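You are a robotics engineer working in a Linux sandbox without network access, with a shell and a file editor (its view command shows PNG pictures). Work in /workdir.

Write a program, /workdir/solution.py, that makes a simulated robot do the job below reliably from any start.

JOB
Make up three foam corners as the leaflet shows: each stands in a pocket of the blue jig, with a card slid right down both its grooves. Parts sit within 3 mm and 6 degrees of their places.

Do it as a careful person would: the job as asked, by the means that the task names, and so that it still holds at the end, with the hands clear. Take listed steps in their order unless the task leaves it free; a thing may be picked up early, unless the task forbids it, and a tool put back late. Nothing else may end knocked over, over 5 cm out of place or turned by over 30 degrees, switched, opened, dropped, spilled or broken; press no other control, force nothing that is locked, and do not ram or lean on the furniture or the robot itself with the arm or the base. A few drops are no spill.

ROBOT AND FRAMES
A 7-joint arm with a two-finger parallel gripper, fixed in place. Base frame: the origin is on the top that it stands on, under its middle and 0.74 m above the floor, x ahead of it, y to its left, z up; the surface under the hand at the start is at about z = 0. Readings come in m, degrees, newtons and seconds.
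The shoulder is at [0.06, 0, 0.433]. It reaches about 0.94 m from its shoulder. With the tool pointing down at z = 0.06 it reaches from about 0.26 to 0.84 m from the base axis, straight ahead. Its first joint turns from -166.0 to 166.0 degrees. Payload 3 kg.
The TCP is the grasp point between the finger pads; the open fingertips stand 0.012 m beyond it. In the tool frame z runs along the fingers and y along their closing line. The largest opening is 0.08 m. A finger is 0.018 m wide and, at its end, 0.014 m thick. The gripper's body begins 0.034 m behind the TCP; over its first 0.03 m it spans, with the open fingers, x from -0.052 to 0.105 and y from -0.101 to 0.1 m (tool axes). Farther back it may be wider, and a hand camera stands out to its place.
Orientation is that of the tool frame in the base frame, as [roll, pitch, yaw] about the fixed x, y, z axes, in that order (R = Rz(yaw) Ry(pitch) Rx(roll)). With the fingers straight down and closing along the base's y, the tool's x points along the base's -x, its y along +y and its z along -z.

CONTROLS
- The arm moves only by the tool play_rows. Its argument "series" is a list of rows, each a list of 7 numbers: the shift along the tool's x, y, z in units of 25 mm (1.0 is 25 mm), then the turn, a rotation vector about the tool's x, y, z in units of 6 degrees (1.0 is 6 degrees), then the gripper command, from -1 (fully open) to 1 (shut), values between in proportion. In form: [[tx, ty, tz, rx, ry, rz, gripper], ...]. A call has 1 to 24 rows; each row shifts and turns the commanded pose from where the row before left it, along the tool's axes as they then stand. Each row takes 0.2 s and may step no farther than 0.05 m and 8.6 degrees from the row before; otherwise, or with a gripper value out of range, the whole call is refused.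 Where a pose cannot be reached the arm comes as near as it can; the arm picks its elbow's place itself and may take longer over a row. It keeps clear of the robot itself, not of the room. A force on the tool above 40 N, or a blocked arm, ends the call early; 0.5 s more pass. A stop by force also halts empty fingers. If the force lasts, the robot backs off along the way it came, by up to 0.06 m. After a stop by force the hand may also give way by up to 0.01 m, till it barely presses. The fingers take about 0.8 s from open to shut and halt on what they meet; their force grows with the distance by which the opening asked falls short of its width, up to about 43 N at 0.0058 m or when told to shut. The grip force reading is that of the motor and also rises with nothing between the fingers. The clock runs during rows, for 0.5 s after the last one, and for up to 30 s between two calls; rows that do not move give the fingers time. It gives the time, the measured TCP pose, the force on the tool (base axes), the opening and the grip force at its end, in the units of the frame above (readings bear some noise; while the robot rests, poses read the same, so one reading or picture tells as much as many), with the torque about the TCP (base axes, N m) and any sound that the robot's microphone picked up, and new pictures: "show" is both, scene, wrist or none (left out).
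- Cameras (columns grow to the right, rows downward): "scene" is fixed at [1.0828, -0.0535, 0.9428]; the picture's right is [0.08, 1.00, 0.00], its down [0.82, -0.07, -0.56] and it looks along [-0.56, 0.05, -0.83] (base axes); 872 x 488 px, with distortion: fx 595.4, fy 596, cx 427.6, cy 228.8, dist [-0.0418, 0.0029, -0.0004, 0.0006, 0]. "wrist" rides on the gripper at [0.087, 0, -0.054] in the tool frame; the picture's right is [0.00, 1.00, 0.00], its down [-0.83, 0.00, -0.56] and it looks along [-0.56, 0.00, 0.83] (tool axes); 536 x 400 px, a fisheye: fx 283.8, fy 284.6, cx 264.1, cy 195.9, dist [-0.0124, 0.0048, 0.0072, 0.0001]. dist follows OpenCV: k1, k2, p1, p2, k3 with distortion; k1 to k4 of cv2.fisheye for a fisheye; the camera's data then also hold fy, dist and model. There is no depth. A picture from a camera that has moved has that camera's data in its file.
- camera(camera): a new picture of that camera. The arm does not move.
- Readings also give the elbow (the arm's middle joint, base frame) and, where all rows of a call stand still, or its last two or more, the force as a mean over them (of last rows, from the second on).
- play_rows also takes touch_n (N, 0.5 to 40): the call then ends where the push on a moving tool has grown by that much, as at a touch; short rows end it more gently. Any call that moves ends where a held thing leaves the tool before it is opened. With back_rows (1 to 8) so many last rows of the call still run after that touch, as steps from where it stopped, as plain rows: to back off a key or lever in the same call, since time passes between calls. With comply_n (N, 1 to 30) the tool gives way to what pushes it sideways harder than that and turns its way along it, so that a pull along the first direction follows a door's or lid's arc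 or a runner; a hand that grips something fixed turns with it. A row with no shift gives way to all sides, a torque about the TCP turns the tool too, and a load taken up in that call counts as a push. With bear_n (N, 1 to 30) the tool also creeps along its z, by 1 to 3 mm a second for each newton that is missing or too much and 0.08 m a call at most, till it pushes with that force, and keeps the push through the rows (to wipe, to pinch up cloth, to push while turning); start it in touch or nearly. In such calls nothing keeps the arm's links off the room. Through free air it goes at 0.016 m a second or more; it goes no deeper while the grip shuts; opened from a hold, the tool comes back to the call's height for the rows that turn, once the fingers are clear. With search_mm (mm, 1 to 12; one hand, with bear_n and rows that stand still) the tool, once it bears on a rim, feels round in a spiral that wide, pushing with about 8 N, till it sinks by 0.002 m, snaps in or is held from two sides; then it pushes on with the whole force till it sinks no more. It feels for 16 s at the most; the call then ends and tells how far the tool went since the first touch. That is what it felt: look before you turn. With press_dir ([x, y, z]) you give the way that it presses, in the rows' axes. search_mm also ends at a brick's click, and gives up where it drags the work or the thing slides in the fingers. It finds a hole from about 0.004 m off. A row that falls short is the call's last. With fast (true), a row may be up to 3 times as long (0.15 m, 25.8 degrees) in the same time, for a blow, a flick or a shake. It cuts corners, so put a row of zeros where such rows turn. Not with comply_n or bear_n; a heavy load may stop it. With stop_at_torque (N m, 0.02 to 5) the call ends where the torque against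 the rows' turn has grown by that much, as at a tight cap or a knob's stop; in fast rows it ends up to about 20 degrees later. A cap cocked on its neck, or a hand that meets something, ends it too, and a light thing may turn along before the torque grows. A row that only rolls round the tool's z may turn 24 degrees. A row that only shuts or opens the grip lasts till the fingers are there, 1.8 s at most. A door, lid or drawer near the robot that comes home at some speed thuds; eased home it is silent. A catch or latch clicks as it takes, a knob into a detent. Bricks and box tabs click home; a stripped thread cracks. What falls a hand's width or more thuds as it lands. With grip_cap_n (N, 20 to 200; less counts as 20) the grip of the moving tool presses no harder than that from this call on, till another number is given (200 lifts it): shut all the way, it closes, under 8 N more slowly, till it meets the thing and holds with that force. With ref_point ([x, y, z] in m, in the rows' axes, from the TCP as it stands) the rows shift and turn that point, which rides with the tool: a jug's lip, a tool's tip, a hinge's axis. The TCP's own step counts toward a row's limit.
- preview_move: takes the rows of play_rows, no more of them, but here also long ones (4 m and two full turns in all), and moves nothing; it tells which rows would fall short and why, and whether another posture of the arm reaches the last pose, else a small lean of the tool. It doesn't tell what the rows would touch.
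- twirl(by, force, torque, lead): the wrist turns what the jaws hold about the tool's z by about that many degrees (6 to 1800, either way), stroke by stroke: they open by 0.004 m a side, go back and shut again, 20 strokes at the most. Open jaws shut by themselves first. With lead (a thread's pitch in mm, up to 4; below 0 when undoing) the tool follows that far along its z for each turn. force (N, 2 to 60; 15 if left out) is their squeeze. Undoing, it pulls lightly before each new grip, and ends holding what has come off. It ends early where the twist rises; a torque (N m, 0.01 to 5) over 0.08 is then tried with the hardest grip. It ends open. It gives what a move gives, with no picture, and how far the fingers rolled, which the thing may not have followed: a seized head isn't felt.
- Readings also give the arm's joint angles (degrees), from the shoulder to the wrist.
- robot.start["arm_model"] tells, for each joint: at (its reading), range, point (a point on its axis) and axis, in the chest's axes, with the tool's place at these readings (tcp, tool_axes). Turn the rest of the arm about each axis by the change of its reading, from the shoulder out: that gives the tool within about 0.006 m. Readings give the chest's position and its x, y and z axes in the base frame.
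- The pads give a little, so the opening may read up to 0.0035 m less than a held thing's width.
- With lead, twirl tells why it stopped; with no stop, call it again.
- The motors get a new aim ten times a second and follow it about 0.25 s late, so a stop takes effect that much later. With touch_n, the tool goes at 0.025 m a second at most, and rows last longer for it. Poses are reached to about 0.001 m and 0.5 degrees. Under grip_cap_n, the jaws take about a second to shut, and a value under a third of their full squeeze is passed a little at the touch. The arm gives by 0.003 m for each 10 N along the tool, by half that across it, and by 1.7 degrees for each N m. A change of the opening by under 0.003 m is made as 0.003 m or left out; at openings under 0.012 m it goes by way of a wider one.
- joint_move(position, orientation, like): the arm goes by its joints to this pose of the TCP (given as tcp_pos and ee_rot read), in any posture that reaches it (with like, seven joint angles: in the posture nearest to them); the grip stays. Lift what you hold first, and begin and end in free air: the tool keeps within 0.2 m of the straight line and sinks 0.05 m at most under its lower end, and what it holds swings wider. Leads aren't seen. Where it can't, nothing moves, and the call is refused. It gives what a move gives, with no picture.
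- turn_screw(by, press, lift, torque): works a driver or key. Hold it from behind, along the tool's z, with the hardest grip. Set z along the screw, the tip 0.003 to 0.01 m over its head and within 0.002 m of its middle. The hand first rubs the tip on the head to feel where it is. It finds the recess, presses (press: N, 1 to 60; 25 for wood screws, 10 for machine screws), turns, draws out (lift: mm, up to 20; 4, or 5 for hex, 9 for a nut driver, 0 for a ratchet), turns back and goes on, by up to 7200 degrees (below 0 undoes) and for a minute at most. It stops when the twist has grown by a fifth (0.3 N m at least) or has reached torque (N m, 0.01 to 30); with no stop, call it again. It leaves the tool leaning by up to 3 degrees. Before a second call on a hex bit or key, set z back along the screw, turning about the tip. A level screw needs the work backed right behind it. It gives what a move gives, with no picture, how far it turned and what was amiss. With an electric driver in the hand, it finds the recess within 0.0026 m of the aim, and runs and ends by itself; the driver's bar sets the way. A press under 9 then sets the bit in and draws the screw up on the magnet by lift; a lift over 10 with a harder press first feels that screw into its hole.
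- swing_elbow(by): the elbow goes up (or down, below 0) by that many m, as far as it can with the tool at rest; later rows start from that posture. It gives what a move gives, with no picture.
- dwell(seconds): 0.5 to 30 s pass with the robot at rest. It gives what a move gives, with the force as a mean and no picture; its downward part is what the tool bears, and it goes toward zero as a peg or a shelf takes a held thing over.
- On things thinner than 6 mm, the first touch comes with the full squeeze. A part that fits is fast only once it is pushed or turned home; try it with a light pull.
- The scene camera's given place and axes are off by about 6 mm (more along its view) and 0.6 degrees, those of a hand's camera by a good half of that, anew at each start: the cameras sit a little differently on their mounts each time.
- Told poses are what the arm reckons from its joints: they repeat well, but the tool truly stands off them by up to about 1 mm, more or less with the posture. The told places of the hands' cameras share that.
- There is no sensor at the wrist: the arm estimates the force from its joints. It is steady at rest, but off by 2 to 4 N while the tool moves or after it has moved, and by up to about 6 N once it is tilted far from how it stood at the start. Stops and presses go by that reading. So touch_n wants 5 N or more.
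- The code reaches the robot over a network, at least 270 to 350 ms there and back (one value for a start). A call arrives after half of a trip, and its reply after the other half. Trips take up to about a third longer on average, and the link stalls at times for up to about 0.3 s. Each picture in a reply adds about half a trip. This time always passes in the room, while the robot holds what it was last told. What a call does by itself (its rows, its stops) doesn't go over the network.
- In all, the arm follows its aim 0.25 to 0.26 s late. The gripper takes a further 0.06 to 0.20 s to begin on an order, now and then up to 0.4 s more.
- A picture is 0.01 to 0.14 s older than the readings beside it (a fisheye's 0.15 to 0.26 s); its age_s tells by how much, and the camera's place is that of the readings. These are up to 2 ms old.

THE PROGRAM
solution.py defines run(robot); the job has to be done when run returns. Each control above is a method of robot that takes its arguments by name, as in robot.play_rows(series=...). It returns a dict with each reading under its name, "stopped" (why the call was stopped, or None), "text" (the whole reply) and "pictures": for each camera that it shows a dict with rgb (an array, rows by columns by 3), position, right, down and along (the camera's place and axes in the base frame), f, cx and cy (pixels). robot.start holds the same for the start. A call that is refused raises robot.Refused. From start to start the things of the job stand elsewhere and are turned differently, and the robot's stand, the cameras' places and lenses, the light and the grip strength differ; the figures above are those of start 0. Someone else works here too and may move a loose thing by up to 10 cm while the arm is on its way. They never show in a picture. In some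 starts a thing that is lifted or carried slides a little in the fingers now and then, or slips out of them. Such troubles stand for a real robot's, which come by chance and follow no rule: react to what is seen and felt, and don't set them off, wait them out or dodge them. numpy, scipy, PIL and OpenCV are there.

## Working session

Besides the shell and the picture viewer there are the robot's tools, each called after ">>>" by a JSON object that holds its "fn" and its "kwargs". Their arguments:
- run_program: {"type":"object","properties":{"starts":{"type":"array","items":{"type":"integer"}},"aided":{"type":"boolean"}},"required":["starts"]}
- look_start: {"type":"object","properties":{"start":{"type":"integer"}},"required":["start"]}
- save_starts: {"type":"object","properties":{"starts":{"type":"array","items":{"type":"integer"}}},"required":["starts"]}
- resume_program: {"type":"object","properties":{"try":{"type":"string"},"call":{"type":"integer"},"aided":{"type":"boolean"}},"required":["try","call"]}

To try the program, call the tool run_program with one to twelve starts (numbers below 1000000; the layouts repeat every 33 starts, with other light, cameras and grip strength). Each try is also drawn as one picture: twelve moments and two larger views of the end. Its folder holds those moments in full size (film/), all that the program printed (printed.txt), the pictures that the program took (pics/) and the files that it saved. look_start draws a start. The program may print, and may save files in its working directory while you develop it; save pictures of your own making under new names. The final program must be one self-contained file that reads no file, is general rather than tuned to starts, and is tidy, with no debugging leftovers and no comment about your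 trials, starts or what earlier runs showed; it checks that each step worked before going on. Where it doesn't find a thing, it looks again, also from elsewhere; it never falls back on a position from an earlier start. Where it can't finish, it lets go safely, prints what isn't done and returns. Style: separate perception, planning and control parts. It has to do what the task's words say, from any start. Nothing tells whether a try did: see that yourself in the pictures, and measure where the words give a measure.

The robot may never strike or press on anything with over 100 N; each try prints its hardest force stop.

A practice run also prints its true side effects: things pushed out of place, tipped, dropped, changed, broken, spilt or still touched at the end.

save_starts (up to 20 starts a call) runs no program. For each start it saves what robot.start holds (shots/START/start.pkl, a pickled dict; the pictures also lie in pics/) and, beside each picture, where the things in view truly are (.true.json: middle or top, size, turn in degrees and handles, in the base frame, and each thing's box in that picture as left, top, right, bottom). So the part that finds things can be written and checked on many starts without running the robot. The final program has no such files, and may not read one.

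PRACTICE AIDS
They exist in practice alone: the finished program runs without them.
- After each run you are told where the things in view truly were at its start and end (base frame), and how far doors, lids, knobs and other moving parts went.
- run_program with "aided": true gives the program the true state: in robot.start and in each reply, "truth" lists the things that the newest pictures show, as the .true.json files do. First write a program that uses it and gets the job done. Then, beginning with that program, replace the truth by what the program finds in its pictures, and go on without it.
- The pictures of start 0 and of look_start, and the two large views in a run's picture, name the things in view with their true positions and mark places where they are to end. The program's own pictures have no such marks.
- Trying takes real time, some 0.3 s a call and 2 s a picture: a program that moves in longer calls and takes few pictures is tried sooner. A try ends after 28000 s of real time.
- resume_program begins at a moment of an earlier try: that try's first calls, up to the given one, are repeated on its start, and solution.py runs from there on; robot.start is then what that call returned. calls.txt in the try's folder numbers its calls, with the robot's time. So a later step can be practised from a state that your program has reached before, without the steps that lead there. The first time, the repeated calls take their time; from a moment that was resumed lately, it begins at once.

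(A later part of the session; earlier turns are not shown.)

```bash
cd /workdir; cat src/d_plan.py
```

```text
# ======================================================================================
# Planning
# ======================================================================================

HAND_DOWN = np.diag([-1.0, 1.0, -1.0])
TRAVEL_HEIGHT, CARRY_HEIGHT, SWING_HEIGHT, SEARCH_HEIGHT, OVER_LEAFLET = 0.19, 0.225, 0.26, 0.32, 0.36
INNER_RADIUS, CARD_RADIUS = 0.36, 0.33
CARD_GRIP_DEPTHS = 8 * MM, 5 * MM, 2 * MM
FOAM_OPENING, CARD_OPENING, RAIL_OPENING, RAIL_GRIP = 46 * MM, 22 * MM, 30 * MM, 22 * MM
LEAST_SPARE, MOST_LEAN, WIDEST_BEARING = 3 * MM, 56, 105


class Reach:
    """What the arm can reach, from the arm's own model."""

    def __init__(self, start):
        model = start["arm_model"]
        points, along = np.array(model["point"]), np.array(model["tool_axes"])[2]
        self.shoulder = np.array(start["chest position"]) + points[0] @ np.array(start["chest axes"])
        self.upper_arm, self.forearm = np.linalg.norm([points[3] - points[0], points[4] - points[3]], axis=1)
        self.stretch = self.upper_arm + self.forearm
        self.least_bend = model["range"][5][0] + angle_between(points[4] - points[3], model["axis"][4])
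        hand = np.array(model["tcp"]) - points[4]
        self.hand_length = abs(hand @ along)
        self.wrist_offset = np.sqrt(hand @ hand - self.hand_length ** 2)
        self.roll_range = -np.array(model["range"][6])[::-1]

    def spare(self, tool):
        """How much farther the arm could stretch at this pose of the tool."""
        back = self.shoulder - (tool[:3, 3] - self.hand_length * tool[:3, 2])
        height = back @ tool[:3, 2]
        return self.stretch - np.hypot(height, np.linalg.norm(back - height * tool[:3, 2]) - self.wrist_offset)

    def radius(self, pose):
        return np.linalg.norm((pose[:3, 3] - self.shoulder)[:2])

    def bearing(self, position):
        return np.degrees(np.arctan2(position[1] - self.shoulder[1], position[0] - self.shoulder[0]))

    def outward(self, pose):
        return unit((pose[:3, 3] - self.shoulder) * [1, 1, 0])

    def at_radius(self, tool, radius):
        return shifted(tool, self.outward(tool) * (radius - self.radius(tool)))

    def kept_out(self, tool, radius=INNER_RADIUS):
        """The pose, moved away from the robot's body if it lies inside the radius."""
        return self.at_radius(tool, max(radius, self.radius(tool)))

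    def within(self, tool):
        """The pose, drawn in towards the robot as far as the arm needs to reach it."""
        while self.spare(tool) < LEAST_SPARE and self.radius(tool) > INNER_RADIUS:
            tool = self.at_radius(tool, self.radius(tool) - 3 * MM)
        return tool

    def split(self, tool):
        """A tool's turn as its lean from straight down and its heading, counted as the last joint counts it."""
        axis = np.cross(-UP, tool[:3, 2])
        lean = axis / max(np.linalg.norm(axis), 1e-12) * angle_between(-UP, tool[:3, 2])
        upright = make_pose(axes=Rotation.from_rotvec(-lean, degrees=True).as_matrix() @ tool[:3, :3] @ HAND_DOWN)
        middle = self.roll_range.mean() + self.bearing(tool[:3, 3])
        return lean, middle + (yaw_of(upright) - middle + 180) % 360 - 180

    def roll_spare(self, tool):
        """About how many degrees the last joint stands from its nearer stop."""
        roll = self.split(tool)[1] - self.bearing(tool[:3, 3])
        return min(roll - self.roll_range[0], self.roll_range[1] - roll)

    def bend_spare(self, tool):
        """About how many degrees farther the hand could lean outwards at its wrist, with the elbow up."""
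        outward = self.outward(tool)
        lean = np.arcsin(tool[:3, 2] @ outward)
        wrist = (tool[:3, 3] - self.shoulder - self.hand_length * tool[:3, 2]
                 - self.wrist_offset * (np.cos(lean) * outward + np.sin(lean) * UP))
        span = np.linalg.norm(wrist)
        corner = np.arccos(min(1, (span ** 2 + self.forearm ** 2 - self.upper_arm ** 2) / (2 * span * self.forearm)))
        return angle_between(wrist, -UP) - np.degrees(corner + lean) - self.least_bend

    def allows(self, poses, stretch=LEAST_SPARE, roll=15):
        """Whether the arm can take all these poses of the tool with so much to spare."""
        return all(self.spare(tool) > stretch and self.roll_spare(tool) > roll and self.bend_spare(tool) > roll / 3
                   for tool in poses)

    def upright_place(self, tool):
        """The pose, moved to where the upper arm stands nearly upright, so that its roll hardly swings the hand."""
        return shifted(self.at_radius(at_height(tool, 0.4), 0.6), self.hand_length * (tool[:3, 2] + UP))

    def plain_posture(self, tool):
        """Rough joint angles for a pose, with the elbow straight up."""
        bearing = self.bearing(tool[:3, 3])
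        return np.array([bearing, 10, 0, 110, 0, 60, bearing - self.split(tool)[1]])

    def path(self, start, goal, stride, turn_stride=8.0):
        """Poses along the straight line, the hand turning the way round that keeps its last joint in range."""
        (lean0, yaw0), (lean1, yaw1) = self.split(start), self.split(goal)
        if apart(start, goal)[1] < 20:
            yaw1 = yaw0 + (yaw1 - yaw0 + 180) % 360 - 180
        swing = np.hypot(np.linalg.norm(lean1 - lean0), yaw1 - yaw0) * 1.1
        count = int(max(1, np.ceil(apart(start, goal)[0] / stride), np.ceil(swing / turn_stride)))
        least = min(self.radius(start), self.radius(goal), INNER_RADIUS) - MM

        def pose_at(part):
            lean = Rotation.from_rotvec(lean0 + part * (lean1 - lean0), degrees=True).as_matrix()
            axes = lean @ turn(UP, yaw0 + part * (yaw1 - yaw0)) @ HAND_DOWN
            return self.kept_out(make_pose(start[:3, 3] + part * (goal[:3, 3] - start[:3, 3]), axes), least)

        for count in range(count, 10 * count):
            poses = [pose_at(part) for part in np.arange(1, count + 1) / count]
            if max(np.linalg.norm((a - b)[:3, 3]) for a, b in zip(poses, [start] + poses)) < 1.15 * stride:
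                break
        return poses


def backed_off(tool, distance):
    return tool @ make_pose((0, 0, -distance))


def at_height(pose, height):
    return shifted(pose, (height - pose[2, 3]) * UP)


def viewpoint(reach, mount, target, heading, height, slope=60):
    """A pose of the tool at a height from which the hand's camera looks down a slope at a point, along a heading."""
    natural = np.degrees(np.arcsin(mount[2, 2]))
    outward = heading + (reach.bearing(target) - heading + 180) % 360 - 180
    options = itertools.product(np.linspace(heading, outward, 7), range(slope, 14, -7), (0, 20, -20, 40, -40))
    for way, tilt, pan in sorted(options, key=lambda o: abs(o[0] - heading) - 2 * o[1] + abs(o[2]) / 3):
        upright = turn(UP, way + pan) @ HAND_DOWN
        axes = turn(upright[:, 1], tilt - natural) @ upright
        sight, tool = turn(UP, -pan) @ axes @ mount[:3, 2], make_pose(target - axes @ mount[:3, 3], axes)
        tool = reach.kept_out(shifted(tool, sight * (height - tool[2, 3]) / sight[2]))
        if reach.allows([tool], 0.015) and abs(reach.bearing(tool[:3, 3])) < WIDEST_BEARING:
            return tool
    raise Trouble("that place is too far away to look at")


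def points_of(parts):
    return np.vstack([transform(pose, points) for solid, pose in parts for points in (solid.edge_points, solid.skin)])


def tall(things):
    return [thing for thing in things if thing[0] not in (JIG, STAND)]


def gap_from(points, things):
    return min([solid.nearest(transform(inverse(pose), points)) for solid, pose in things], default=FAR)


def gap(parts, things):
    """The least gap between some parts and some things, both lists of (shape, pose)."""
    return gap_from(points_of(parts), things)


def lowest(solid, pose):
    return transform(pose, solid.corners)[:, 2].min()


def clearance(parts, things):
    """The least gap between some parts and the things or the table."""
    return min(gap(parts, things), *(lowest(*part) - 6 * MM for part in parts))


def whole_hand(tool, opening):
    return hand_parts(tool, opening) + [(HAND_FITTINGS, tool)]


def plan_crossing(reach, start, goal, height, obstacles):
    """Where the hand rises to and comes down from between two poses: at a height, or higher to clear obstacles."""
    for level in (height, OVER_LEAFLET):
        ends = [reach.within(reach.kept_out(at_height(pose, max(level, pose[2, 3])))) for pose in (start, goal)]
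        if all(gap(whole_hand(pose, FOAM_OPENING), obstacles) > 0 for pose in reach.path(*ends, 0.05, 20)):
            break
    return ends


class Grasp:
    """A pinch on a corner's wall, or on its end with the lip. With a skew the corner swings square to the pads."""

    def __init__(self, wall, side, along, depth, pitch, skew=0):
        self.wall, self.skew, self.width = wall, skew, WALL if along < LIP_BEGINS else WALL_AND_LIP
        way = WALL_WAYS[wall]
        point = APEX_FOOT + along * way + self.width / 2 * WALL_WAYS[1 - wall] + (FOAM_HEIGHT - depth) * UP
        closing = np.cross(-UP, side * way)
        axes = turn(closing, side * pitch) @ np.c_[side * way, closing, -UP]
        self.tool = make_pose(point, turn(way, skew) @ axes)
        self.held = inverse(make_pose(point, axes))
        self.cost = abs(pitch) + 2.5 * abs(skew) + 0.4 * abs(along - 56 * MM) / MM + 3 * (side < 0)
        self.upright = abs(pitch) <= 10


TOP_GRASPS = sorted((Grasp(*choice) for choice in itertools.product(
    (0, 1), (1, -1), np.array([49, 56, 63]) * MM, [11 * MM], range(-45, 46, 5), range(-40, 41, 5))), key=lambda g: g.cost)
END_GRASPS = [Grasp(wall, side, 83 * MM, depth, -pitch) for pitch in (45, 36, 54, 90, 70, 110, 135, 126, 144)
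              for wall, side, depth in itertools.product((0, 1), (-1, 1), (20 * MM, 50 * MM))]
STANCES = [np.eye(4)] + [make_pose(45 * MM * UP, turn(np.cross(way, UP), 90)) @ make_pose(-FOAM.middle)
                         for way in WALL_WAYS]


def grasp_fits(reach, grasp, foam, things):
    tool = foam @ grasp.tool
    if lean_of(tool) > MOST_LEAN or not reach.allows([tool], roll=20):
        return False
    way_in = [backed_off(tool, d) for d in (0, 0.012, 0.024)]
    return (all(clearance(whole_hand(pose, FOAM_OPENING), [(FOAM, foam)]) > 2 * MM for pose in way_in)
            and clearance(whole_hand(foam @ inverse(grasp.held), grasp.width + 3 * MM), [(FOAM, foam)]) > 1 * MM
            and all(clearance(whole_hand(pose, FOAM_OPENING), things) > 4 * MM for pose in way_in[::2]))


def can_seat(reach, tool, things):
    """Whether the tool can take this pose to stand a corner in the jig."""
    return lean_of(tool) < 25 and reach.allows([tool], 0.015) and gap(whole_hand(tool, FOAM_OPENING), things) > 2 * MM


def plan_grasp(reach, foam, seat, things):
    """The best grasp of a corner's top, if possible one that serves to stand it in its seat too; None if there is none."""
    best = None
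    for grasp in TOP_GRASPS:
        if best and grasp.cost >= best[0]:
            break
        tool, placing = foam @ grasp.tool, seat @ inverse(grasp.held)
        if reach.spare(tool) < LEAST_SPARE:
            continue
        direct = grasp.upright and reach.allows([placing], 0.02, 20)
        strain = np.interp(reach.spare(tool), (0, 0.01, 0.02), (25, 5, 0))
        cost = grasp.cost + strain + 0.2 * max(0, 70 - reach.roll_spare(tool))
        cramp = 0.2 * max(0, 70 - reach.roll_spare(placing)) + 0.5 * max(0, 0.34 - reach.radius(placing)) / MM
        cost += min(cramp, 29) if direct else 30
        if (not best or cost < best[0]) and grasp_fits(reach, grasp, foam, things):
            best = cost, grasp


def resting_places(reach, foam, held, landmarks, edge, things):
    """Free places within easy reach, near the landmarks, where a held corner can be put down to be taken anew.

    It is stood upright if the hand can lean that far, and else laid on a wall, crosswise to the arm.
    """
    stance = next(stance for stance in STANCES if lean_of(stance @ inverse(held)) < MOST_LEAN or stance is STANCES[-1])
    bounds, middle = cv2.convexHull(np.float32([pose[:2, 3] for pose in landmarks])), transform(foam, FOAM.middle)
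    options = []
    for x, y in middle[:2] + np.array(list(itertools.product(np.arange(-0.4, 0.41, 0.025), repeat=2))):
        spot, outside = level_pose(x, y, 6 * MM), max(0, -cv2.pointPolygonTest(bounds, (x, y), True))
        if outside < 0.1 and 0.42 < reach.radius(spot) < 0.76 and inside_edge(edge, spot) > 0.07:
            options += [(np.hypot(*(middle[:2] - (x, y))) + 2 * outside + abs(swing) * MM, spot, swing)
                        for swing in range(-180, 180, 30)]
    for _, spot, swing in sorted(options, key=lambda option: option[0]):
        place = spot @ level_pose(0, 0, 0, yaw_of(foam @ inverse(stance)) + swing) @ stance
        tool = place @ inverse(held)
        if (reach.allows([tool], 0.02, 20) and abs(place[:3, 2] @ reach.outward(place)) < 0.6
                and gap([(FOAM, place)], things) > 25 * MM and clearance(whole_hand(tool, FOAM_OPENING), things) > 6 * MM):
            yield place


def plan_low_route(reach, start, goal, held, things):
    """Poses of the tool that carry a corner round the tall things; they end short of the goal where that can't be.

    The corner keeps to the stretch of table between the jig and the corners, where nothing else stands.
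    """
    load = [(FOAM, start @ held), (FOAM, goal @ held)]
    bounds = cv2.convexHull(np.float32([point for solid, pose in things + load if solid in (FOAM, JIG)
                                        for point in transform(pose, solid.corners)[:, :2]]))
    points = transform(inverse(start), points_of([load[0], *whole_hand(start, WALL)])[::5])

    def room(poses):
        return min(gap_from(transform(pose, points), tall(things)) for pose in poses)

    def free(first, last):
        poses = reach.path(first, last, 15 * MM)
        middles = [transform(pose @ held, FOAM.middle)[:2] for pose in poses]
        return (all(cv2.pointPolygonTest(bounds, middle.tolist(), True) > 0.02 for middle in middles)
                and all(reach.spare(pose) > 0 for pose in poses) and all(room([pose]) > least for pose in poses))

    least = min(12 * MM, room([start, goal]) - MM)
    shifts = [np.zeros(3)] + [turn(UP, yaw)[:, 0] * length for length in (0.06, 0.12) for yaw in range(0, 360, 30)]
    outs, ins = ([pose for pose in (shifted(end, shift) for shift in shifts) if free(end, pose)] for end in (start, goal))
    routes = sorted(itertools.product(outs, ins),
                    key=lambda route: sum(apart(*leg)[0] for leg in zip((start, *route), (*route, goal))))
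    for route in routes[:60]:
        if free(*route):
            return [*route, goal]
    return [min(outs + [start], key=lambda pose: apart(pose, goal)[0])]


def away_from_robot(reach, stand):
    """The level direction across the stand's slots that leads away from the robot."""
    across = stand[:3, 1] * [1, 1, 0]
    return across * np.sign(across @ (stand[:3, 3] - reach.shoulder))


def inside_edge(edge, pose):
    """How far a place lies within the table's edge."""
    return -transform(inverse(edge), pose[:3, 3])[1]


def plan_card_order(reach, stand, slots, jig, strays):
    """Slots in the order to use them: those clear of stray things first, the outer line first, the jig's side first."""
    def rank(slot):
        card = stand @ SLOTS[slot]
        parts = [(CARD, card), *hand_parts(card @ inverse(card_in_hand(CARD_GRIP_DEPTHS[0])), CARD_OPENING)]
        return (gap(parts, strays) < MM, -round(SLOTS[slot][:3, 3] @ away, 3),
                apart(card, jig)[0])

    away = stand[:3, :3].T @ away_from_robot(reach, stand)
    return sorted(slots, key=rank)


def plan_stand_shift(reach, stand, slots, edge, things):
    """How to draw the stand away from the robot's body so that the hand gets at the cards in these slots."""
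    def innermost(shift):
        return min(reach.radius(shifted(stand, shift * away) @ SLOTS[slot]) for slot in slots)

    shift, away = 0.0, away_from_robot(reach, stand)
    if innermost(shift) < CARD_RADIUS - 0.015:
        while (innermost(shift) < CARD_RADIUS and inside_edge(edge, shifted(stand, shift * away)) > 0.07
               and gap([(STAND, shifted(stand, (shift + 5 * MM) * away))], things) > 4 * MM):
            shift += 5 * MM
    return shift * away


def plan_rail_grasp(reach, stand, shift, things):
    """The pose of the tool that pinches a slot's rails and has room to slide the stand; None if there is none."""
    options = []
    for slot, flip in itertools.product(SLOTS, (0, 180)):
        tool = at_height(stand @ slot, RAIL_GRIP) @ make_pose(axes=turn(UP, flip) @ HAND_DOWN)
        way = [shifted(tool, part * shift) for part in np.linspace(0, 1, 5)]
        room = min(gap(whole_hand(pose, RAIL_OPENING), things) for pose in way)
        if room > 5 * MM and reach.roll_spare(tool) > 15:
            options.append((3 * min(room, 0.015) + reach.radius(way[-1]) + 1e-4 * reach.roll_spare(tool), tool))
    return max(options, key=lambda option: option[0])[1] if options else None


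def card_in_hand(depth):
    """A card in the tool's frame, its x towards the camera, pinched so far below its top."""
    return inverse(make_pose((0, 0, CARD_HEIGHT - depth), np.diag([1.0, -1.0, -1.0])))


def plan_card_grasp(reach, card, things):
    """The pose of the tool that pinches a card's top, and the card in the tool's frame."""
    options = []
    for flip, depth in itertools.product((0, 180), CARD_GRIP_DEPTHS):
        held = card_in_hand(depth)
        tool = card @ level_pose(0, 0, 0, flip) @ inverse(held)
        room = min(gap(whole_hand(tool, CARD_OPENING), things), 3 * MM)
        options.append((20 * room / MM + depth / MM + 0.2 * min(reach.roll_spare(tool), 90), tool, held))
    return max(options, key=lambda option: option[0])[1:]
```

```bash
cd /workdir; sed -n 195,222p runs/039_start23/trace.txt | cut -c1-200; echo ......; sed -n 345,425p runs/039_start23/trace.txt | cut -c1-200
```

```text
103 228s picture<wrist<new n1 p[782.9 404.4 140.8] r[-179.9, 24.9, -142.6] w46.4 F[-1.5, 0.3, -2.7] q[ 27  66   3  66   4  23 -13]  
   VIEW 27 wrist
   locate grooved foam corner (791.8 457.7 6.4 y-142.3 t0.1) merit 0.87 moved [ 0.5 -2.2  0.6] [-0.3 -0.   0.2]  err [ 0.8 -0.4  0.4] -0.3
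104 230s move<grip_corner<lift_corner n1 p[787.3 409.5 127.6] r[-179.9, 25.1, -142.2] w46.4 F[-2.0, 0.3, -1.6] q[ 27  69   3  62   4  24 -13]  
105 232s feel<grip_corner<lift_corner n9 p[798.3 418.6  94.4] r[-180.0, 25.1, -142.3] w46.4 F[-1.5, 0.2, -1.4] q[ 28  79   3  48   3  28 -12]  
106 235s pinch<take<grip_corner n2 p[799.  418.9  95. ] r[-180.0, 25.2, -142.3] w19.6 F[-0.4, -0.1, -1.3] q[ 28  79   3  48   3  28 -12]  
107 237s move<lift_corner<pick_corner n6 p[799.2 418.3 147. ] r[-180.0, 25.2, -142.3] w19.6 F[-1.7, 0.2, -2.2] q[ 28  70   3  56   3  28 -12]  
108 238s picture<wrist<new n1 p[799.3 418.3 147. ] r[-180.0, 25.2, -142.3] w19.6 F[-1.6, 0.2, -2.3] q[ 28  70   3  56   3  28 -12]  
   VIEW 28 wrist
   locate grooved foam corner (792.3 457.5 58.6 y-143.2 t0.5) merit 0.79 moved [-0.2 -0.2  0.5] [-0.4  0.  -0.9]  err [ 1.4  0.1 -0.4] -1.2
109 242s move<carry_corner<seat_corner n13 p[541.7 366.4 147. ] r[-179.6, 25.1, -60.5] w19.6 F[-0.4, -0.4, -0.3] q[ -7  46  40 115  -5  29 -91]  
110 244s raise_elbow<carry_corner<seat_corner n0 p[542.2 366.6 147. ] r[-179.6, 25.0, -60.5] w19.6 F[-1.3, -0.6, -0.7] q[  13   39   21  114   23   31 -110]  out of reach, approached as far as the arm
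111 245s move<line_up<seat_corner n1 p[542.5 366.6 147.1] r[-179.7, 25.0, -60.6] w19.6 F[-1.5, -0.6, -0.7] q[  13   39   22  114   23   31 -110]  
112 246s picture<wrist<new n1 p[542.5 366.6 147.1] r[-179.7, 25.0, -60.6] w19.6 F[-1.4, -0.6, -0.6] q[  13   39   22  114   23   31 -110]  
   VIEW 29 wrist
   locate grooved foam corner (503.5 365.2 58.7 y-61.8 t0.2) merit 0.80 moved [0.3 0.3 0.2] [ 0.1  0.  -0.2]  err [0.7 0.3 0.7] -0.8
   locate corner jig (504.4 368.7 -0.3 y-61.5 t0.0) merit 0.89 moved [ 0.3 -0.4 -0.3] [-0.  0. -0.]  err [ 0.4 -0.3 -0.3] -0.5
113 248s move<line_up<seat_corner n1 p[542.1 365.6 126. ] r[-179.6, 25.1, -60.6] w19.6 F[-1.0, -1.1, -1.3] q[  14   41   20  113   25   30 -112]  
114 249s picture<wrist<new n1 p[542.  365.8 126.3] r[-179.7, 25.0, -60.6] w19.6 F[-0.9, -0.7, -1.6] q[  14   41   20  113   25   30 -112]  
   VIEW 30 wrist
   locate grooved foam corner (503.2 364.4 37.9 y-61.8 t0.1) merit 0.80 moved [ 0.1  0.  -0. ] [ 0.  -0.1  0. ]  err [1.2 0.5 0.9] -0.8
Setback: the corner has swung in the fingers.
115 251s move<withdraw<insist n4 p[541.6 365.6 165.5] r[-179.6, 25.0, -60.1] w19.6 F[-1.6, -0.7, -0.4] q[  13   36   21  114   24   33 -110]  
116 252s move<travel<withdraw n3 p[541.7 365.3 225.6] r[-179.6, 25.0, -60.2] w19.6 F[-0.5, 0.3, 0.7] q[  12   28   22  116   24   39 -108]  
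117 254s raise_elbow<travel<withdraw n0 p[541.7 365.6 225.1] r[-179.6, 25.0, -60.2] w19.6 F[-0.5, 0.4, 0.7] q[  12   28   22  116   24   39 -108]  out of reach, approached as far as the arm can: row 1
118 preview_move every row is in reach
119 256s move<travel<carry_corner n6 p[667.4 416.6 206.7] r[-179.5, 25.0, -60.1] w19.6 F[-2.2, -1.2, 0.1] q[  17   51   17   79   15   53 -101]  
120 258s move<rest_corner<fetch_corner n3 p[667.1 416.2 114.8] r[-179.5, 25.0, -60.2] w19.6 F[-1.4, -0.9, -0.3] q[  19   61   16   75   16   47 -104]  
......
   grasp (0, 78, -25, 'spare 8.9')
195 404s open<grip_corner<lift_corner n2 p[784.7 206.2 319.8] r[179.9, -4.0, -163.9] w46.4 F[-1.1, 1.1, -0.7] q[ 9 49 11 61 -9 75  4]  
196 408s move<travel<grip_corner n14 p[855.8 249.1 139.3] r[-154.0, 8.9, -94.4] w46.4 F[-0.1, 0.2, -0.4] q[  8  68  14  65 -30  23 -49]  
197 409s picture<wrist<new n1 p[855.5 248.9 139. ] r[-154.0, 8.8, -94.5] w46.4 F[-0.7, 0.2, -1.2] q[  8  68  14  65 -30  23 -49]  
   VIEW 48 wrist
   locate grooved foam corner (910.0 246.5 5.8 y81.5 t0.2) merit 0.94 moved [ 1.4  2.9 -0. ] [ 0.5 -0.3  0.2]  err [-0.1 -0.7 -0.2] -0.5
198 410s move<grip_corner<lift_corner n1 p[860.4 250.9 126.6] r[-154.4, 9.2, -94.0] w46.4 F[-1.1, 0.6, -0.9] q[  8  71  15  61 -29  24 -51]  
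199 413s feel<grip_corner<lift_corner n9 p[875.6 255.5  94.8] r[-154.4, 9.2, -94.0] w46.4 F[-0.2, 0.4, -1.1] q[ 10  82  16  45 -27  28 -54]  
200 416s pinch<take<grip_corner n2 p[875.9 254.9  94.6] r[-154.5, 9.3, -94.1] w19.3 F[-0.6, 0.8, -1.8] q[ 10  82  16  44 -27  28 -55]  
201 418s move<lift_corner<pick_corner n5 p[876.1 254.9 142.5] r[-154.5, 9.3, -94.1] w19.3 F[-1.1, 1.1, -2.5] q[  8  74  16  54 -28  28 -53]  
202 419s picture<wrist<new n1 p[876.2 255.  142.4] r[-154.5, 9.3, -94.1] w19.3 F[-1.1, 1.1, -2.5] q[  8  74  16  54 -28  28 -53]  
   VIEW 49 wrist
   locate grooved foam corner (936.7 225.2 84.8 y81.1 t25.5) merit 0.50 moved [-17.    1.2   9.8] [0.6 7.5 1.1]  err [-15.7  -0.6  15. ] 1.1
   locate grooved foam corner (932.3 209.2 90.7 y74.3 t44.0) merit 0.39 moved [-33.4   0.5  16. ] [ 0.4 37.7  1.3]  err [-12.9   6.8  11.7] -5.7
   locate grooved foam corner (931.8 207.6 91.1 y73.9 t45.8) merit 0.45 moved [-35.    0.7  16.5] [ 0.7 40.   1.4]  err [-12.5   6.6  11. ] -6.1
203 421s move<lift_corner<pick_corner n2 p[876.  255.2 154.2] r[-154.5, 9.3, -94.0] w19.1 F[-0.2, 0.6, -2.6] q[  8  72  16  55 -28  29 -53]  
204 422s picture<wrist<new n1 p[876.1 255.1 154.1] r[-154.5, 9.3, -94.0] w19.1 F[-0.2, 0.5, -2.6] q[  8  72  16  55 -28  29 -53]  
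   VIEW 50 wrist
   locate grooved foam corner (929.3 206.9 104.0 y74.3 t46.3) merit 0.43 moved [-2.1  1.5  0.8] [0.4 1.  0.8]  err [-14.3   6.4  12.5] -5.7
   locate grooved foam corner (929.1 206.8 104.1 y74.4 t46.4) merit 0.42 moved [-2.4  1.7  0.8] [0.5 1.1 1. ]  err [-14.4   6.4  12.6] -5.6
   locate grooved foam corner (928.6 206.5 104.2 y74.7 t46.5) merit 0.45 moved [-2.8  2.1  0.9] [0.9 1.4 1.5]  err [-14.5   6.3  12.7] -5.3
205 preview_move every row is in reach
206 427s move<travel<carry_corner n14 p[706.5 287.8 197.4] r[-178.5, 51.6, -107.4] w19.1 F[-1.5, 1.3, -2.2] q[-33  68  58 109 -11   6 -70]  
207 430s raise_elbow<travel<carry_corner n0 p[706.3 288.1 197.7] r[-178.6, 51.3, -107.3] w19.1 F[-1.1, -0.4, -1.6] q[  11   41   10  101   85   33 -128]  out of reach, approached as far as the arm can
208 431s move<rest_corner<fetch_corner n3 p[707.8 287.8 121.9] r[-178.6, 51.5, -107.2] w19.3 F[-3.0, -0.5, 1.6] q[  12   51   10   95   89   33 -136] STOP stopped in row 3: the force on the tool passe
Setback: stopped in row 3: the force on the tool passed its limit at 40 N (the readings are from after the stop); the commanded pose is now the measured one.
209 433s move<withdraw<insist n4 p[707.5 287.7 161.1] r[-178.5, 51.5, -107.2] w19.3 F[-1.5, 0.5, -2.6] q[  12   46   10   98   88   33 -132]  stops so far: 1, the hardest at 40 N
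210 434s move<travel<withdraw n3 p[708.1 287.8 224.6] r[-178.5, 51.5, -107.2] w19.3 F[-0.8, 1.0, -3.3] q[  12   38    9  102   83   34 -125]  stops so far: 1, the hardest at 40 N
211 preview_move every row is in reach
212 437s move<travel<carry_corner n5 p[708.4 287.9 197.7] r[-178.4, 51.6, -107.1] w19.3 F[-0.9, 0.9, -2.4] q[  11   41   10  101   85   33 -129]  stops so far: 1, the hardest at 40 N
213 438s move<rest_corner<fetch_corner n3 p[713.  283.3 119.3] r[-176.7, 52.3, -106.1] w19.3 F[-1.7, -6.0, 27.2] q[  10   52   11   94   90   32 -138]  stops so far: 1, the hardest at 40 N
Setback: the arm fell short.
214 440s move<withdraw<insist n4 p[708.6 288.  143.6] r[-178.4, 51.5, -107.1] w19.3 F[-1.0, -0.1, -2.5] q[  10   48   11   97   88   32 -134]  stops so far: 1, the hardest at 40 N
215 442s move<straighten<withdraw n9 p[661.4 395.9 478.7] r[-178.4, 51.5, -107.1] w19.3 F[-0.3, 0.0, -1.6] q[ 22  15   9 104  61  33 -87]  stops so far: 1, the hardest at 40 N
216 444s straighten<withdraw<insist n0 p[661.5 396.  478. ] r[-178.4, 51.4, -107.2] w19.3 F[-0.2, 0.6, -2.0] q[ -1  17  36 106  51  28 -82]  stops so far: 1, the hardest at 40 N
217 preview_move every row is in reach
218 447s move<travel<carry_corner n9 p[669.2 379.2 197.3] r[-178.0, 51.6, -76.7] w19.3 F[-0.6, -0.3, -0.8] q[  -4   53   34   92   40   41 -116]  stops so far: 1, the hardest at 40 N
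219 449s raise_elbow<travel<carry_corner n0 p[668.7 379.1 197.8] r[-178.1, 51.5, -76.7] w19.3 F[-0.7, -1.1, -1.8] q[  14   48   12   90   60   50 -125]  out of reach, approached as far as the arm can:
220 450s move<rest_corner<fetch_corner n3 p[674.  376.9 116.1] r[-177.2, 52.1, -76.5] w19.1 F[0.6, -3.3, 20.2] q[  13   58   13   84   60   48 -130]  stops so far: 1, the hardest at 40 N
Setback: the arm fell short.
221 452s move<withdraw<insist n4 p[669.1 378.9 145. ] r[-178.5, 51.6, -77.3] w18.7 F[-0.9, 0.2, -1.6] q[  14   54   12   87   61   49 -128]  stops so far: 1, the hardest at 40 N
222 455s move<straighten<withdraw n10 p[538.6 476.9 477.7] r[-178.5, 51.6, -77.3] w18.7 F[0.1, -0.6, -1.3] q[ 19  12  19 106  57  51 -99]  stops so far: 1, the hardest at 40 N
223 456s straighten<withdraw<insist n0 p[539.7 476.4 478.2] r[-178.3, 51.6, -77.2] w18.7 F[-0.2, 0.1, -0.6] q[  3  14  37 107  52  48 -97]  stops so far: 1, the hardest at 40 N
224 preview_move every row is in reach
225 460s move<travel<carry_corner n10 p[628.9 389.5 196.8] r[-178.6, 51.6, -47.7] w18.7 F[0.2, 0.0, -0.3] q[   3   57   28   78   27   69 -123]  stops so far: 1, the hardest at 40 N
226 461s raise_elbow<travel<carry_corner n0 p[628.5 389.5 196.7] r[-178.7, 51.5, -47.3] w18.7 F[-0.3, 0.5, -0.6] q[   8   56   22   77   32   71 -126]  out of reach, approached as far as the arm can: 
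227 463s move<rest_corner<fetch_corner n3 p[630.1 389.6 108.8] r[-178.5, 52.1, -46.9] w18.9 F[-1.6, -0.1, 8.0] q[   9   68   21   70   30   69 -129]  stops so far: 1, the hardest at 40 N
228 464s picture<wrist<new n1 p[630.2 389.6 108.8] r[-178.5, 52.1, -47.0] w18.7 F[-1.6, 0.2, 7.8] q[   9   68   21   70   31   69 -129]  stops so far: 1, the hardest at 40 N
   VIEW 51 wrist
   locate grooved foam corner (644.6 423.9 29.5 y134.9 t0.4) merit 0.00 moved [-0.8 -0.2 -0.5] [-0.2  0.2 -0.1]  err [  8.9 -13.4  11.5] 1.9
   locate grooved foam corner (613.0 464.0 31.2 y132.2 t43.3) merit 0.57 moved [49.9 -6.2  0.7] [ -3.1 -42.7  -2.6]  err [-1.   0.6 -0.4] -0.8
   locate grooved foam corner (613.0 464.0 31.5 y132.5 t44.6) merit 0.64 moved [49.9 -6.2  1. ] [ -3.2 -43.9  -2.3]  err [-0.5  0.1 -0.9] -0.5
229 467s feel<rest_corner<fetch_corner n11 p[625.5 398.3 110.5] r[-179.1, 29.5, -46.9] w18.9 F[-0.5, -0.1, -0.9] q[  20   57   12   82   24   52 -122] STOP stopped in row 7: the force on the tool chan
230 468s feel<rest_corner<fetch_corner n1 p[627.  395.6 110.8] r[-179.1, 29.6, -46.9] w18.9 F[-0.6, -0.9, 0.3] q[  20   57   12   82   24   52 -122]  stops so far: 1, the hardest at 40 N
231 470s feel<rest_corner<fetch_corner n9 p[622.3 402.  112. ] r[-179.3, 18.7, -46.4] w18.9 F[-1.3, -0.4, -1.0] q[  26   54    7   86   18   46 -116] STOP stopped in row 6: the force on the tool chang
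232 471s feel<rest_corner<fetch_corner n1 p[625.2 400.7 113.5] r[-179.3, 18.7, -46.4] w18.9 F[-1.0, -0.3, -0.7] q[  26   54    7   86   18   46 -116]  stops so far: 1, the hardest at 40 N
233 473s feel<rest_corner<fetch_corner n8 p[621.3 404.9 112.7] r[-179.9, 13.9, -46.4] w18.9 F[0.0, 0.1, -0.9] q[  30   53    4   87   15   44 -112] STOP stopped in row 6: the force on the tool changed
234 475s open<release<rest_corner n2 p[621.2 404.8 112.6] r[-179.8, 13.9, -46.4] w45.9 F[0.0, 0.1, -0.9] q[  30   53    4   87   15   44 -112]  stops so far: 1, the hardest at 40 N
235 476s move<release<rest_corner n3 p[628.4 396.7 156. ] r[-179.9, 13.9, -46.5] w45.9 F[-0.9, 0.0, -0.9] q[  29   48    4   88   14   48 -112]  stops so far: 1, the hardest at 40 N
236 481s move<travel<look_at n18 p[570.5 371.5 270.7] r[179.7, -4.3, -144.3] w45.9 F[0.1, 0.4, -1.6] q[ 52  28 -18 104  11  53  -7]  stops so far: 1, the hardest at 40 N
237 482s picture<wrist<new n1 p[571.  371.2 270.3] r[179.7, -4.4, -144.0] w45.9 F[-0.2, 0.2, -1.6] q[ 52  28 -18 104  11  54  -7]  stops so far: 1, the hardest at 40 N
   VIEW 52 wrist
238 485s move<travel<look_at n12 p[689.9 342.8 269.7] r[-179.9, -4.4, -63.6] w45.9 F[-0.5, 1.2, -0.5] q[ 35  40  -7  84   0  56 -87]  stops so far: 1, the hardest at 40 N
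239 486s picture<wrist<new n1 p[689.7 343.  270. ] r[-179.8, -4.4, -63.8] w45.9 F[-0.5, 1.1, -0.4] q[ 35  40  -7  85   0  56 -87]  stops so far: 1, the hardest at 40 N
   VIEW 53 wrist
240 492s move<travel<look_at n24 p[583.6 488.4 270.5] r[179.4, -4.0, 142.7] w45.9 F[-0.3, 0.0, -0.6] q[ 63  43 -27  84  26  60  66]  stops so far: 1, the hardest at 40 N
241 493s move<travel<look_at n1 p[579.2 493.4 271.1] r[-179.8, -4.1, 135.9] w45.9 F[-1.0, 0.4, -0.6] q[ 64  43 -28  83  27  60  73]  stops so far: 1, the hardest at 40 N
242 494s raise_elbow<travel<look_at n0 p[578.5 493.9 270.3] r[-179.8, -4.2, 136.1] w45.9 F[-0.3, 0.6, 0.1] q[ 58  41 -19  84  20  58  76]  out of reach, approached as far as the arm can: row 1 | stops
243 496s picture<wrist<new n1 p[578.5 494.  270.4] r[-179.8, -4.2, 136.1] w45.9 F[-0.3, 0.5, 0.1] q[ 58  41 -19  84  20  58  76]  stops so far: 1, the hardest at 40 N
   VIEW 54 wrist
Done stray corner v3/54 0.66 t90 err [-1.2  3.8  4.3] -0 []
244 512s move<travel<look_at n24 p[662.8 483.2 270.2] r[-177.5, -0.9, -53.6] w45.9 F[-1.1, -0.1, -1.4] q[ 33  51   9  66  -9  61 -83]  stops so far: 1, the hardest at 40 N
245 514s move<travel<look_at n7 p[686.5 479.2 270.2] r[180.0, -4.3, -4.1] w45.9 F[-0.6, 1.7, -0.8] q[  29   56   16   59  -18   65 -131]  stops so far: 1, the hardest at 40 N
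246 515s picture<wrist<new n1 p[686.3 479.4 270.2] r[180.0, -4.3, -4.2] w45.9 F[-0.5, 1.6, -0.8] q[  29   56   16   59  -18   65 -131]  stops so far: 1, the hardest at 40 N
   VIEW 55 wrist
Done stray corner v4/55 0.82 t0 err [1.6 0.4 0.1] 0.1 []
   grasp (1, 0, 0, 'spare 60.5')
247 523s move<travel<grip_corner n10 p[626.4 466.2 139.9] r[-179.8, -0.1, 45.9] w45.9 F[-0.5, 0.4, 0.4] q[  23   58   23   76  -25   50 -174]  stops so far: 1, the hardest at 40 N
248 524s raise_elbow<travel<grip_corner n0 p[626.7 466.1 139.2] r[-179.8, -0.1, 45.9] w45.9 F[-0.9, 0.1, -1.0] q[  29   56   14   77  -15   48 -179]  out of reach, approached as far as the arm can: ro
249 525s picture<wrist<new n1 p[626.7 466.  139.1] r[-179.8, -0.1, 45.9] w45.9 F[-0.9, 0.0, -1.0] q[  29   56   14   77  -15   48 -179]  stops so far: 1, the hardest at 40 N
   VIEW 56 wrist
```

```bash
cd /workdir; cat src/d_stray.py src/e_control.py
```

```text
SCOOP_OPENING, SCOOP_ANGLES, OVERHANG = 28 * MM, (30, 35, 40, 45), 28 * MM
HALF_TURN = level_pose(0, 0, 0, 180)
FACE_UP = make_pose((0, -CARD_HEIGHT / 2, MM), turn([1, 0, 0], -90))


def stands_at(card, place):
    """Whether a card stands at a place, whichever way round or up."""
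    offset = transform(inverse(place), transform(card, CARD.middle)) - CARD.middle
    return np.all(np.abs(offset) < np.array([5, 2, 4]) * MM) and min(np.abs(np.diag(card.T @ place)[1:3])) > 0.99


def hand_has_room(poses, opening, things, edge, margin=2 * MM):
    """Whether the hand keeps clear of the things and of the table, which ends at its edge, at all these poses."""
    for tool in poses:
        points = points_of(whole_hand(tool, opening))
        beyond, above = transform(inverse(edge), points)[:, 1:].T
        if np.maximum(beyond, above).min() < margin or gap_from(points, things) < margin:
            return False
    return True


def scoops(reach, card, edge, things):
    """Ways to take a stray card by a free end, which one pad raises till it lies along the fingers.

    Each is the tool's poses from the approach to the pinch, and the card in the tool's frame.
    """
    held = card_in_hand(CARD_GRIP_DEPTHS[0])
    for lying in sorted((card, card @ END_FOR_END), key=lambda pose: -pose[2, 2]):
        lying = lying if lying[2, 1] > 0 else lying @ HALF_TURN
        slope = np.degrees(np.arctan2(lying[2, 2], lying[2, 1]))
        if slope < -10 or abs(lying[2, 0]) > 0.82:
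            continue
        for rise in sorted({min(90 - slope, angle) for angle in SCOOP_ANGLES}):
            raised = lying @ make_pose(axes=turn([1, 0, 0], -rise))
            contact = transform(raised, [0, -SCOOP_OPENING / 2, CARD_HEIGHT - MM])
            ends = [transform(lying, turn([1, 0, 0], -angle) @ UP * (CARD_HEIGHT + room)) for angle, room
                    in [(0, 5 * MM)] + [(angle, -1.5 * MM) for angle in np.arange(0, rise - 12, 6)]]
            for tool in sorted((raised @ flip @ inverse(held) for flip in (np.eye(4), HALF_TURN)),
                               key=lambda pose: -reach.roll_spare(pose)):
                way = [shifted(tool, end - contact) for end in ends * (len(ends) > 1)] + [tool]
                way.insert(0, backed_off(way[0], 0.03))
                if reach.allows(way, 0.01) and hand_has_room(way[:2] + way[:1:-3], SCOOP_OPENING, things, edge):
                    yield way, held


def footing(card):
    """A level pose on the table under a card's middle, with its y along the card."""
    return level_pose(*transform(card, CARD.middle)[:2], 0, np.degrees(np.arctan2(-card[0, 2], card[1, 2])))


def card_can_slide(card, shift, things):
    count = int(np.linalg.norm(shift) / (6 * MM)) + 1
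    points = transform(card, CARD.edge_points) + np.arange(1, count + 1)[:, None, None] / count * shift
    return gap_from(points.reshape(-1, 3), things) > -1.5 * MM


def plan_press(reach, card, shift, twist, edge, things):
    """Where fingertips can press on a card to drag and twist it: the tool at the start and end, and the opening."""
    place = footing(card)
    downhill = -np.sign(card[2, 2]) * (abs(card[2, 2]) > 0.1)
    grips = [(0, 0, 46 * MM)] if twist else itertools.product(
        np.array([22, 10] if downhill else [0, -20, 20]) * MM * (downhill or 1), (90, 60, 120, 30, 150, 0), [8 * MM])
    for (along, yaw, opening), flip in itertools.product(grips, (0, 180)):
        start = place @ make_pose((0, along, FINGERTIP + 3 * MM), turn(UP, yaw + flip) @ HAND_DOWN)
        goal = make_pose(start[:3, 3] + shift, turn(UP, twist) @ start[:3, :3])
        way = [start, *reach.path(start, goal, 0.02, 15)]
        if (min(map(reach.radius, way)) > CARD_RADIUS - 0.04 and reach.allows(way)
                and inside_edge(edge, goal) > 5 * MM and hand_has_room(way, opening, tall(things), edge)):
            height = transform(card, CARD.middle + along * UP)[2] + 0.02 * np.tan(np.arccos(abs(card[2, 1])))
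            return shifted(start, height * UP), goal, opening
    return None


def plan_drag(reach, card, edge, things):
    """The next drag that brings a lying card towards a place where its end juts over the table's edge."""
    if abs(card[2, 1]) < 0.8:
        return None
    place = footing(card)
    along, askew = transform(inverse(edge), place[:3, 3])[0], (yaw_of(place) - yaw_of(edge) + 90) % 180 - 90
    wanted = askew if abs(askew) < 40 else 20 * np.sign(askew)
    inside = CARD_HEIGHT / 2 * np.cos(np.radians(wanted)) - OVERHANG
    goals = [edge @ level_pose(along + x, -inside, 0, wanted) for x in np.arange(-0.15, 0.16, 0.03)]
    goals = [goal for goal in goals if any(scoops(reach, goal @ FACE_UP, edge, things))]
    stops = [shifted(place, turn(UP, yaw_of(card) + yaw)[:, 0] * length)
             for yaw in range(0, 360, 15) for length in (0.04, 0.07, 0.1, 0.14)]
    stops = [stop for stop in stops if inside_edge(edge, stop) > 0.025 and gap([(CARD, stop @ FACE_UP)], things) > 4 * MM
             and card_can_slide(card, (stop - place)[:3, 3], things)]
    routes = [(goal, goal) for goal in goals] + list(itertools.product(stops, goals))
    on_table = transform(card, CARD_OUTLINE)[:, 2].max() < 5 * MM
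    for stop, goal in sorted(routes, key=lambda r: apart(place, r[0])[0] + 1.2 * apart(*r)[0] + 0.03 * (r[0] is not r[1])):
        shift, direct = (stop - place)[:3, 3], stop is goal
        if card_can_slide(*((card, shift) if direct else (stop @ FACE_UP, (goal - stop)[:3, 3])), things):
            twist = np.clip(2.5 * (wanted - askew), -70, 70) * (direct and on_table)
            press = plan_press(reach, card, shift, twist, edge, things)
            if press is not None:
                return press
    return None


def plan_shove(reach, card, edge, things):
    """A push on a card's side edge that slides it off what it leans on: the tool at the start and at the end."""
    side = unit(max(card[:3, 0], card[:3, 2], key=lambda axis: -abs(axis[2])) * [1, 1, 0])
    points = transform(card, CARD.edge_points)
    for height, sign, aside, yaw in itertools.product((0.01, 0.028, 0.046, 0.06), (1, -1), (0, 5, -5, 10, -10),
                                                      range(0, 360, 90)):
        way, level = sign * side, points[np.abs(points[:, 2] - height - 4 * MM) < 3 * MM]
        if len(level) and inside_edge(edge, shifted(card, 0.09 * way)) > 0.04:
            touch = level[(level @ way).argmin()] + aside * MM * np.cross(UP, way)
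            start = make_pose([*(touch - 0.028 * way)[:2], height + FINGERTIP], np.c_[way, np.cross(UP, way), UP]
                              @ turn(UP, yaw) @ HAND_DOWN)
            poses = [shifted(start, length * way) for length in np.linspace(0, 0.09, 7)]
            if (min(map(reach.radius, poses)) > CARD_RADIUS - 0.04 and reach.allows(poses)
                    and card_can_slide(card, 0.07 * way, things) and gap(whole_hand(start, 0), [(CARD, card)]) > 2 * MM
                    and hand_has_room(poses, 0, things, edge)):
                return start, poses[-1]
    return None


HINGE, HOOK, SADDLE_OPENING = np.array([14.75, -14.75, 0]) * MM, np.array([-9, 9, 92]) * MM, 66 * MM


def lies_like_a_roof(foam):
    return foam[2, :3] @ APEX > 0.9


def plan_tipping(reach, foam, edge, things, margin=0.0):
    """Poses of the shut fingers that slip under the ridge of a corner lying like a roof, and tip it onto its floor."""
    def tipped(angle):
        return foam @ turn_about(HINGE, np.cross(UP, APEX), angle)

    if inside_edge(edge, tipped(90)) < 0.03 + margin or gap([(FOAM, tipped(80))], tall(things)) <= margin:
        return None
    for lean in (45, 35):
        tool = foam @ make_pose(HOOK, turn(np.cross(APEX, UP), lean) @ np.c_[-UP, np.cross(APEX, UP), -APEX])
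        tool = tool @ make_pose((-11 * MM, 0, -3 * MM))
        way = [backed_off(tool, 0.035)] + [shifted(tool, transform(tipped(angle), HOOK) - transform(foam, HOOK))
                                           for angle in range(0, 64, 9)]
        if (reach.allows(way, LEAST_SPARE + margin, 15 + 2 * margin / MM)
                and gap(whole_hand(way[0], 0), things) > margin and hand_has_room(way, 0, things, edge)):
            return way
    return None


def plan_saddle(reach, foam, edge, things):
    """How fingers astride its ridge drag a corner to where it can be tipped: as for a press on a card."""
    ridge = transform(foam, APEX_FOOT + 45 * MM * UP)
    along = unit(foam[:3, 2] * [1, 1, 0])
    starts = [make_pose(ridge - (SADDLE_OPENING / 2 - FINGERTIP) * UP, np.c_[way, np.cross(way, UP), -UP])
              for way in (along, -along)]
    shifts = [np.zeros(3)] + [turn(UP, yaw)[:, 0] * length for length in (0.04, 0.08, 0.13) for yaw in range(0, 360, 30)]
    moves = sorted(itertools.product(shifts, range(-150, 151, 30)), key=lambda m: np.linalg.norm(m[0]) + abs(m[1]) * MM / 2)
    for shift, twist in moves[1:]:
        changes = [shifted(turn_about(ridge, UP, part * twist), part * shift) for part in np.linspace(0, 1, 7)]
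        if (plan_tipping(reach, changes[-1] @ foam, edge, things, 10 * MM)
                and all(gap([(FOAM, change @ foam)], things) > -4 * MM for change in changes)):
            for start in starts:
                way = [change @ start for change in changes]
                headings = [reach.split(pose)[1] for pose in way]
                if (reach.allows(way) and np.ptp(headings) < 180
                        and hand_has_room(way, SADDLE_OPENING, tall(things), edge)):
                    return start, way[-1], SADDLE_OPENING
    return None

# ======================================================================================
# Control
# ======================================================================================

ROW_SHIFT, ROW_TURN, ROWS_A_CALL, FULL_OPENING = 25 * MM, 6.0, 24, 80 * MM
FOAM_SQUEEZE, CARD_SQUEEZE, TOUCH = 25, 200, 8


class Arm:
    """Moves the tool through poses and keeps the newest readings."""

    def __init__(self, robot, reach, obstacles):
        self.robot, self.reach, self.obstacles = robot, reach, obstacles
        self._read(robot.start)
        self.aim, self.asked_opening = self.tool, self.opening

    def _read(self, reply):
        self.reply, self.opening = reply, reply["gripper_width"]
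        self.tool = make_pose(reply["tcp_pos"], Rotation.from_euler("xyz", reply["ee_rot"], degrees=True).as_matrix())

    def _rows(self, poses):
        grip = float(np.clip(1 - 2 * self.asked_opening / FULL_OPENING, -1, 1))
        return [[*(step[:3] / ROW_SHIFT).tolist(), *(step[3:] / ROW_TURN).tolist(), grip]
                for step in map(step_between, [self.aim] + poses, poses)]

    def _play(self, poses, **options):
        """Play rows through the poses; gives why that ended early, or None."""
        for first in range(0, len(poses), ROWS_A_CALL):
            part = poses[first:first + ROWS_A_CALL]
            try:
                self._read(self.robot.play_rows(series=self._rows(part), **options))
            except self.robot.Refused as refusal:
                raise Trouble(f"the arm refused a move ({refusal})") from None
            distance, angle = apart(part[-1], self.tool)
            if self.reply["stopped"] or distance > 12 * MM or angle > 4 or "out of reach" in self.reply["text"]:
                self.aim = self.tool
                return self.reply["stopped"] or "the arm fell short"
            self.aim = part[-1] @ step_pose(0.3 * step_between(part[-1], self.tool))
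        return None

    def move(self, *goals, stride=40 * MM):
        """Go through the poses on straight lines, with a short halt at each."""
        poses = []
        for start, goal in zip((self.aim,) + goals, goals):
            distance, angle = apart(start, goal)
            if distance > 0.05 * MM or angle > 0.05:
                poses += poses[-1:] + self.reach.path(start, goal, stride)
        stop = self._play(poses)
        if stop:
            raise Trouble(stop)

    def travel(self, goal, height=TRAVEL_HEIGHT):
        """Up to a height that clears the things, across, and down to the goal."""
        above, over = plan_crossing(self.reach, self.aim, goal, height, self.obstacles)
        if self.reach.radius(self.aim) < INNER_RADIUS or self._wound():
            self.move(above)
            self.raise_elbow()
            if self._wound():
                self.straighten()
            above = self.aim
        self.move(above, over, goal)
        self.raise_elbow()

    def feel(self, goal, stride=4 * MM, touch=TOUCH):
        """Creep to a pose; gives how far short of it something stops the tool twice over."""
        short = np.inf
        while True:
            start = self.aim
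            stop = self._play(self.reach.path(start, goal, stride), touch_n=touch)
            before, short = short, apart(self.tool, goal)[0]
            if not stop or short < 1.5 * MM or before - short < 2 * MM:
                return short
            self._play([shifted(self.aim, 3 * MM * unit(start[:3, 3] - goal[:3, 3]))])

    def drag(self, goal):
        """Press down on what lies under the fingertips and take it along, following it down any step."""
        poses = [self.aim] * 2 + self.reach.path(self.aim, at_height(goal, self.aim[2, 3]), 4 * MM, 3.0)
        for first in range(0, len(poses), ROWS_A_CALL):
            self._play([at_height(pose, self.aim[2, 3]) for pose in poses[first:first + ROWS_A_CALL]], bear_n=TOUCH)
            self.aim = self.tool
            if self.reply["stopped"]:
                break

    def reaches(self, goal):
        """Whether the arm could travel to a pose."""
        over = self.reach.kept_out(at_height(goal, TRAVEL_HEIGHT))
        rows = self._rows(self.reach.path(self.aim, over, 0.2, 30) + [goal])
        return "would fall short" not in self.robot.preview_move(series=rows)["text"]

    def _wound(self):
        """Whether the upper arm or the forearm has rolled far round, as they do near the robot's body."""
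        _, _, upper_arm, _, forearm = self.reply["joint angles"][:5]
        return abs(upper_arm) > 60 or abs(forearm) > 90

    def raise_elbow(self):
        _, shoulder, upper_arm = self.reply["joint angles"][:3]
        if abs(upper_arm) > 20 and abs(shoulder) > 5:
            self._read(self.robot.swing_elbow(by=0.3))

    def straighten(self):
        """Go by the joints to the plain posture, high over the table."""
        pose = self.reach.upright_place(self.aim)
        with contextlib.suppress(Trouble):
            self.move(pose)
        self.raise_elbow()
        angles = Rotation.from_matrix(pose[:3, :3]).as_euler("xyz", degrees=True)
        with contextlib.suppress(self.robot.Refused):
            self._read(self.robot.joint_move(position=pose[:3, 3].tolist(), orientation=angles.tolist(),
                                             like=self.reach.plain_posture(pose).tolist()))
        self.aim = self.tool

    def open(self, width):
        if width != self.asked_opening:
            self.asked_opening = width
            self._play([self.aim] * 2)

    def pinch(self, force):
        self.asked_opening = 0.0
        self._play([self.aim] * 2, grip_cap_n=force)

    def picture(self, camera):
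        self._play([self.aim], show=camera)
        return self.reply["pictures"][camera]
```

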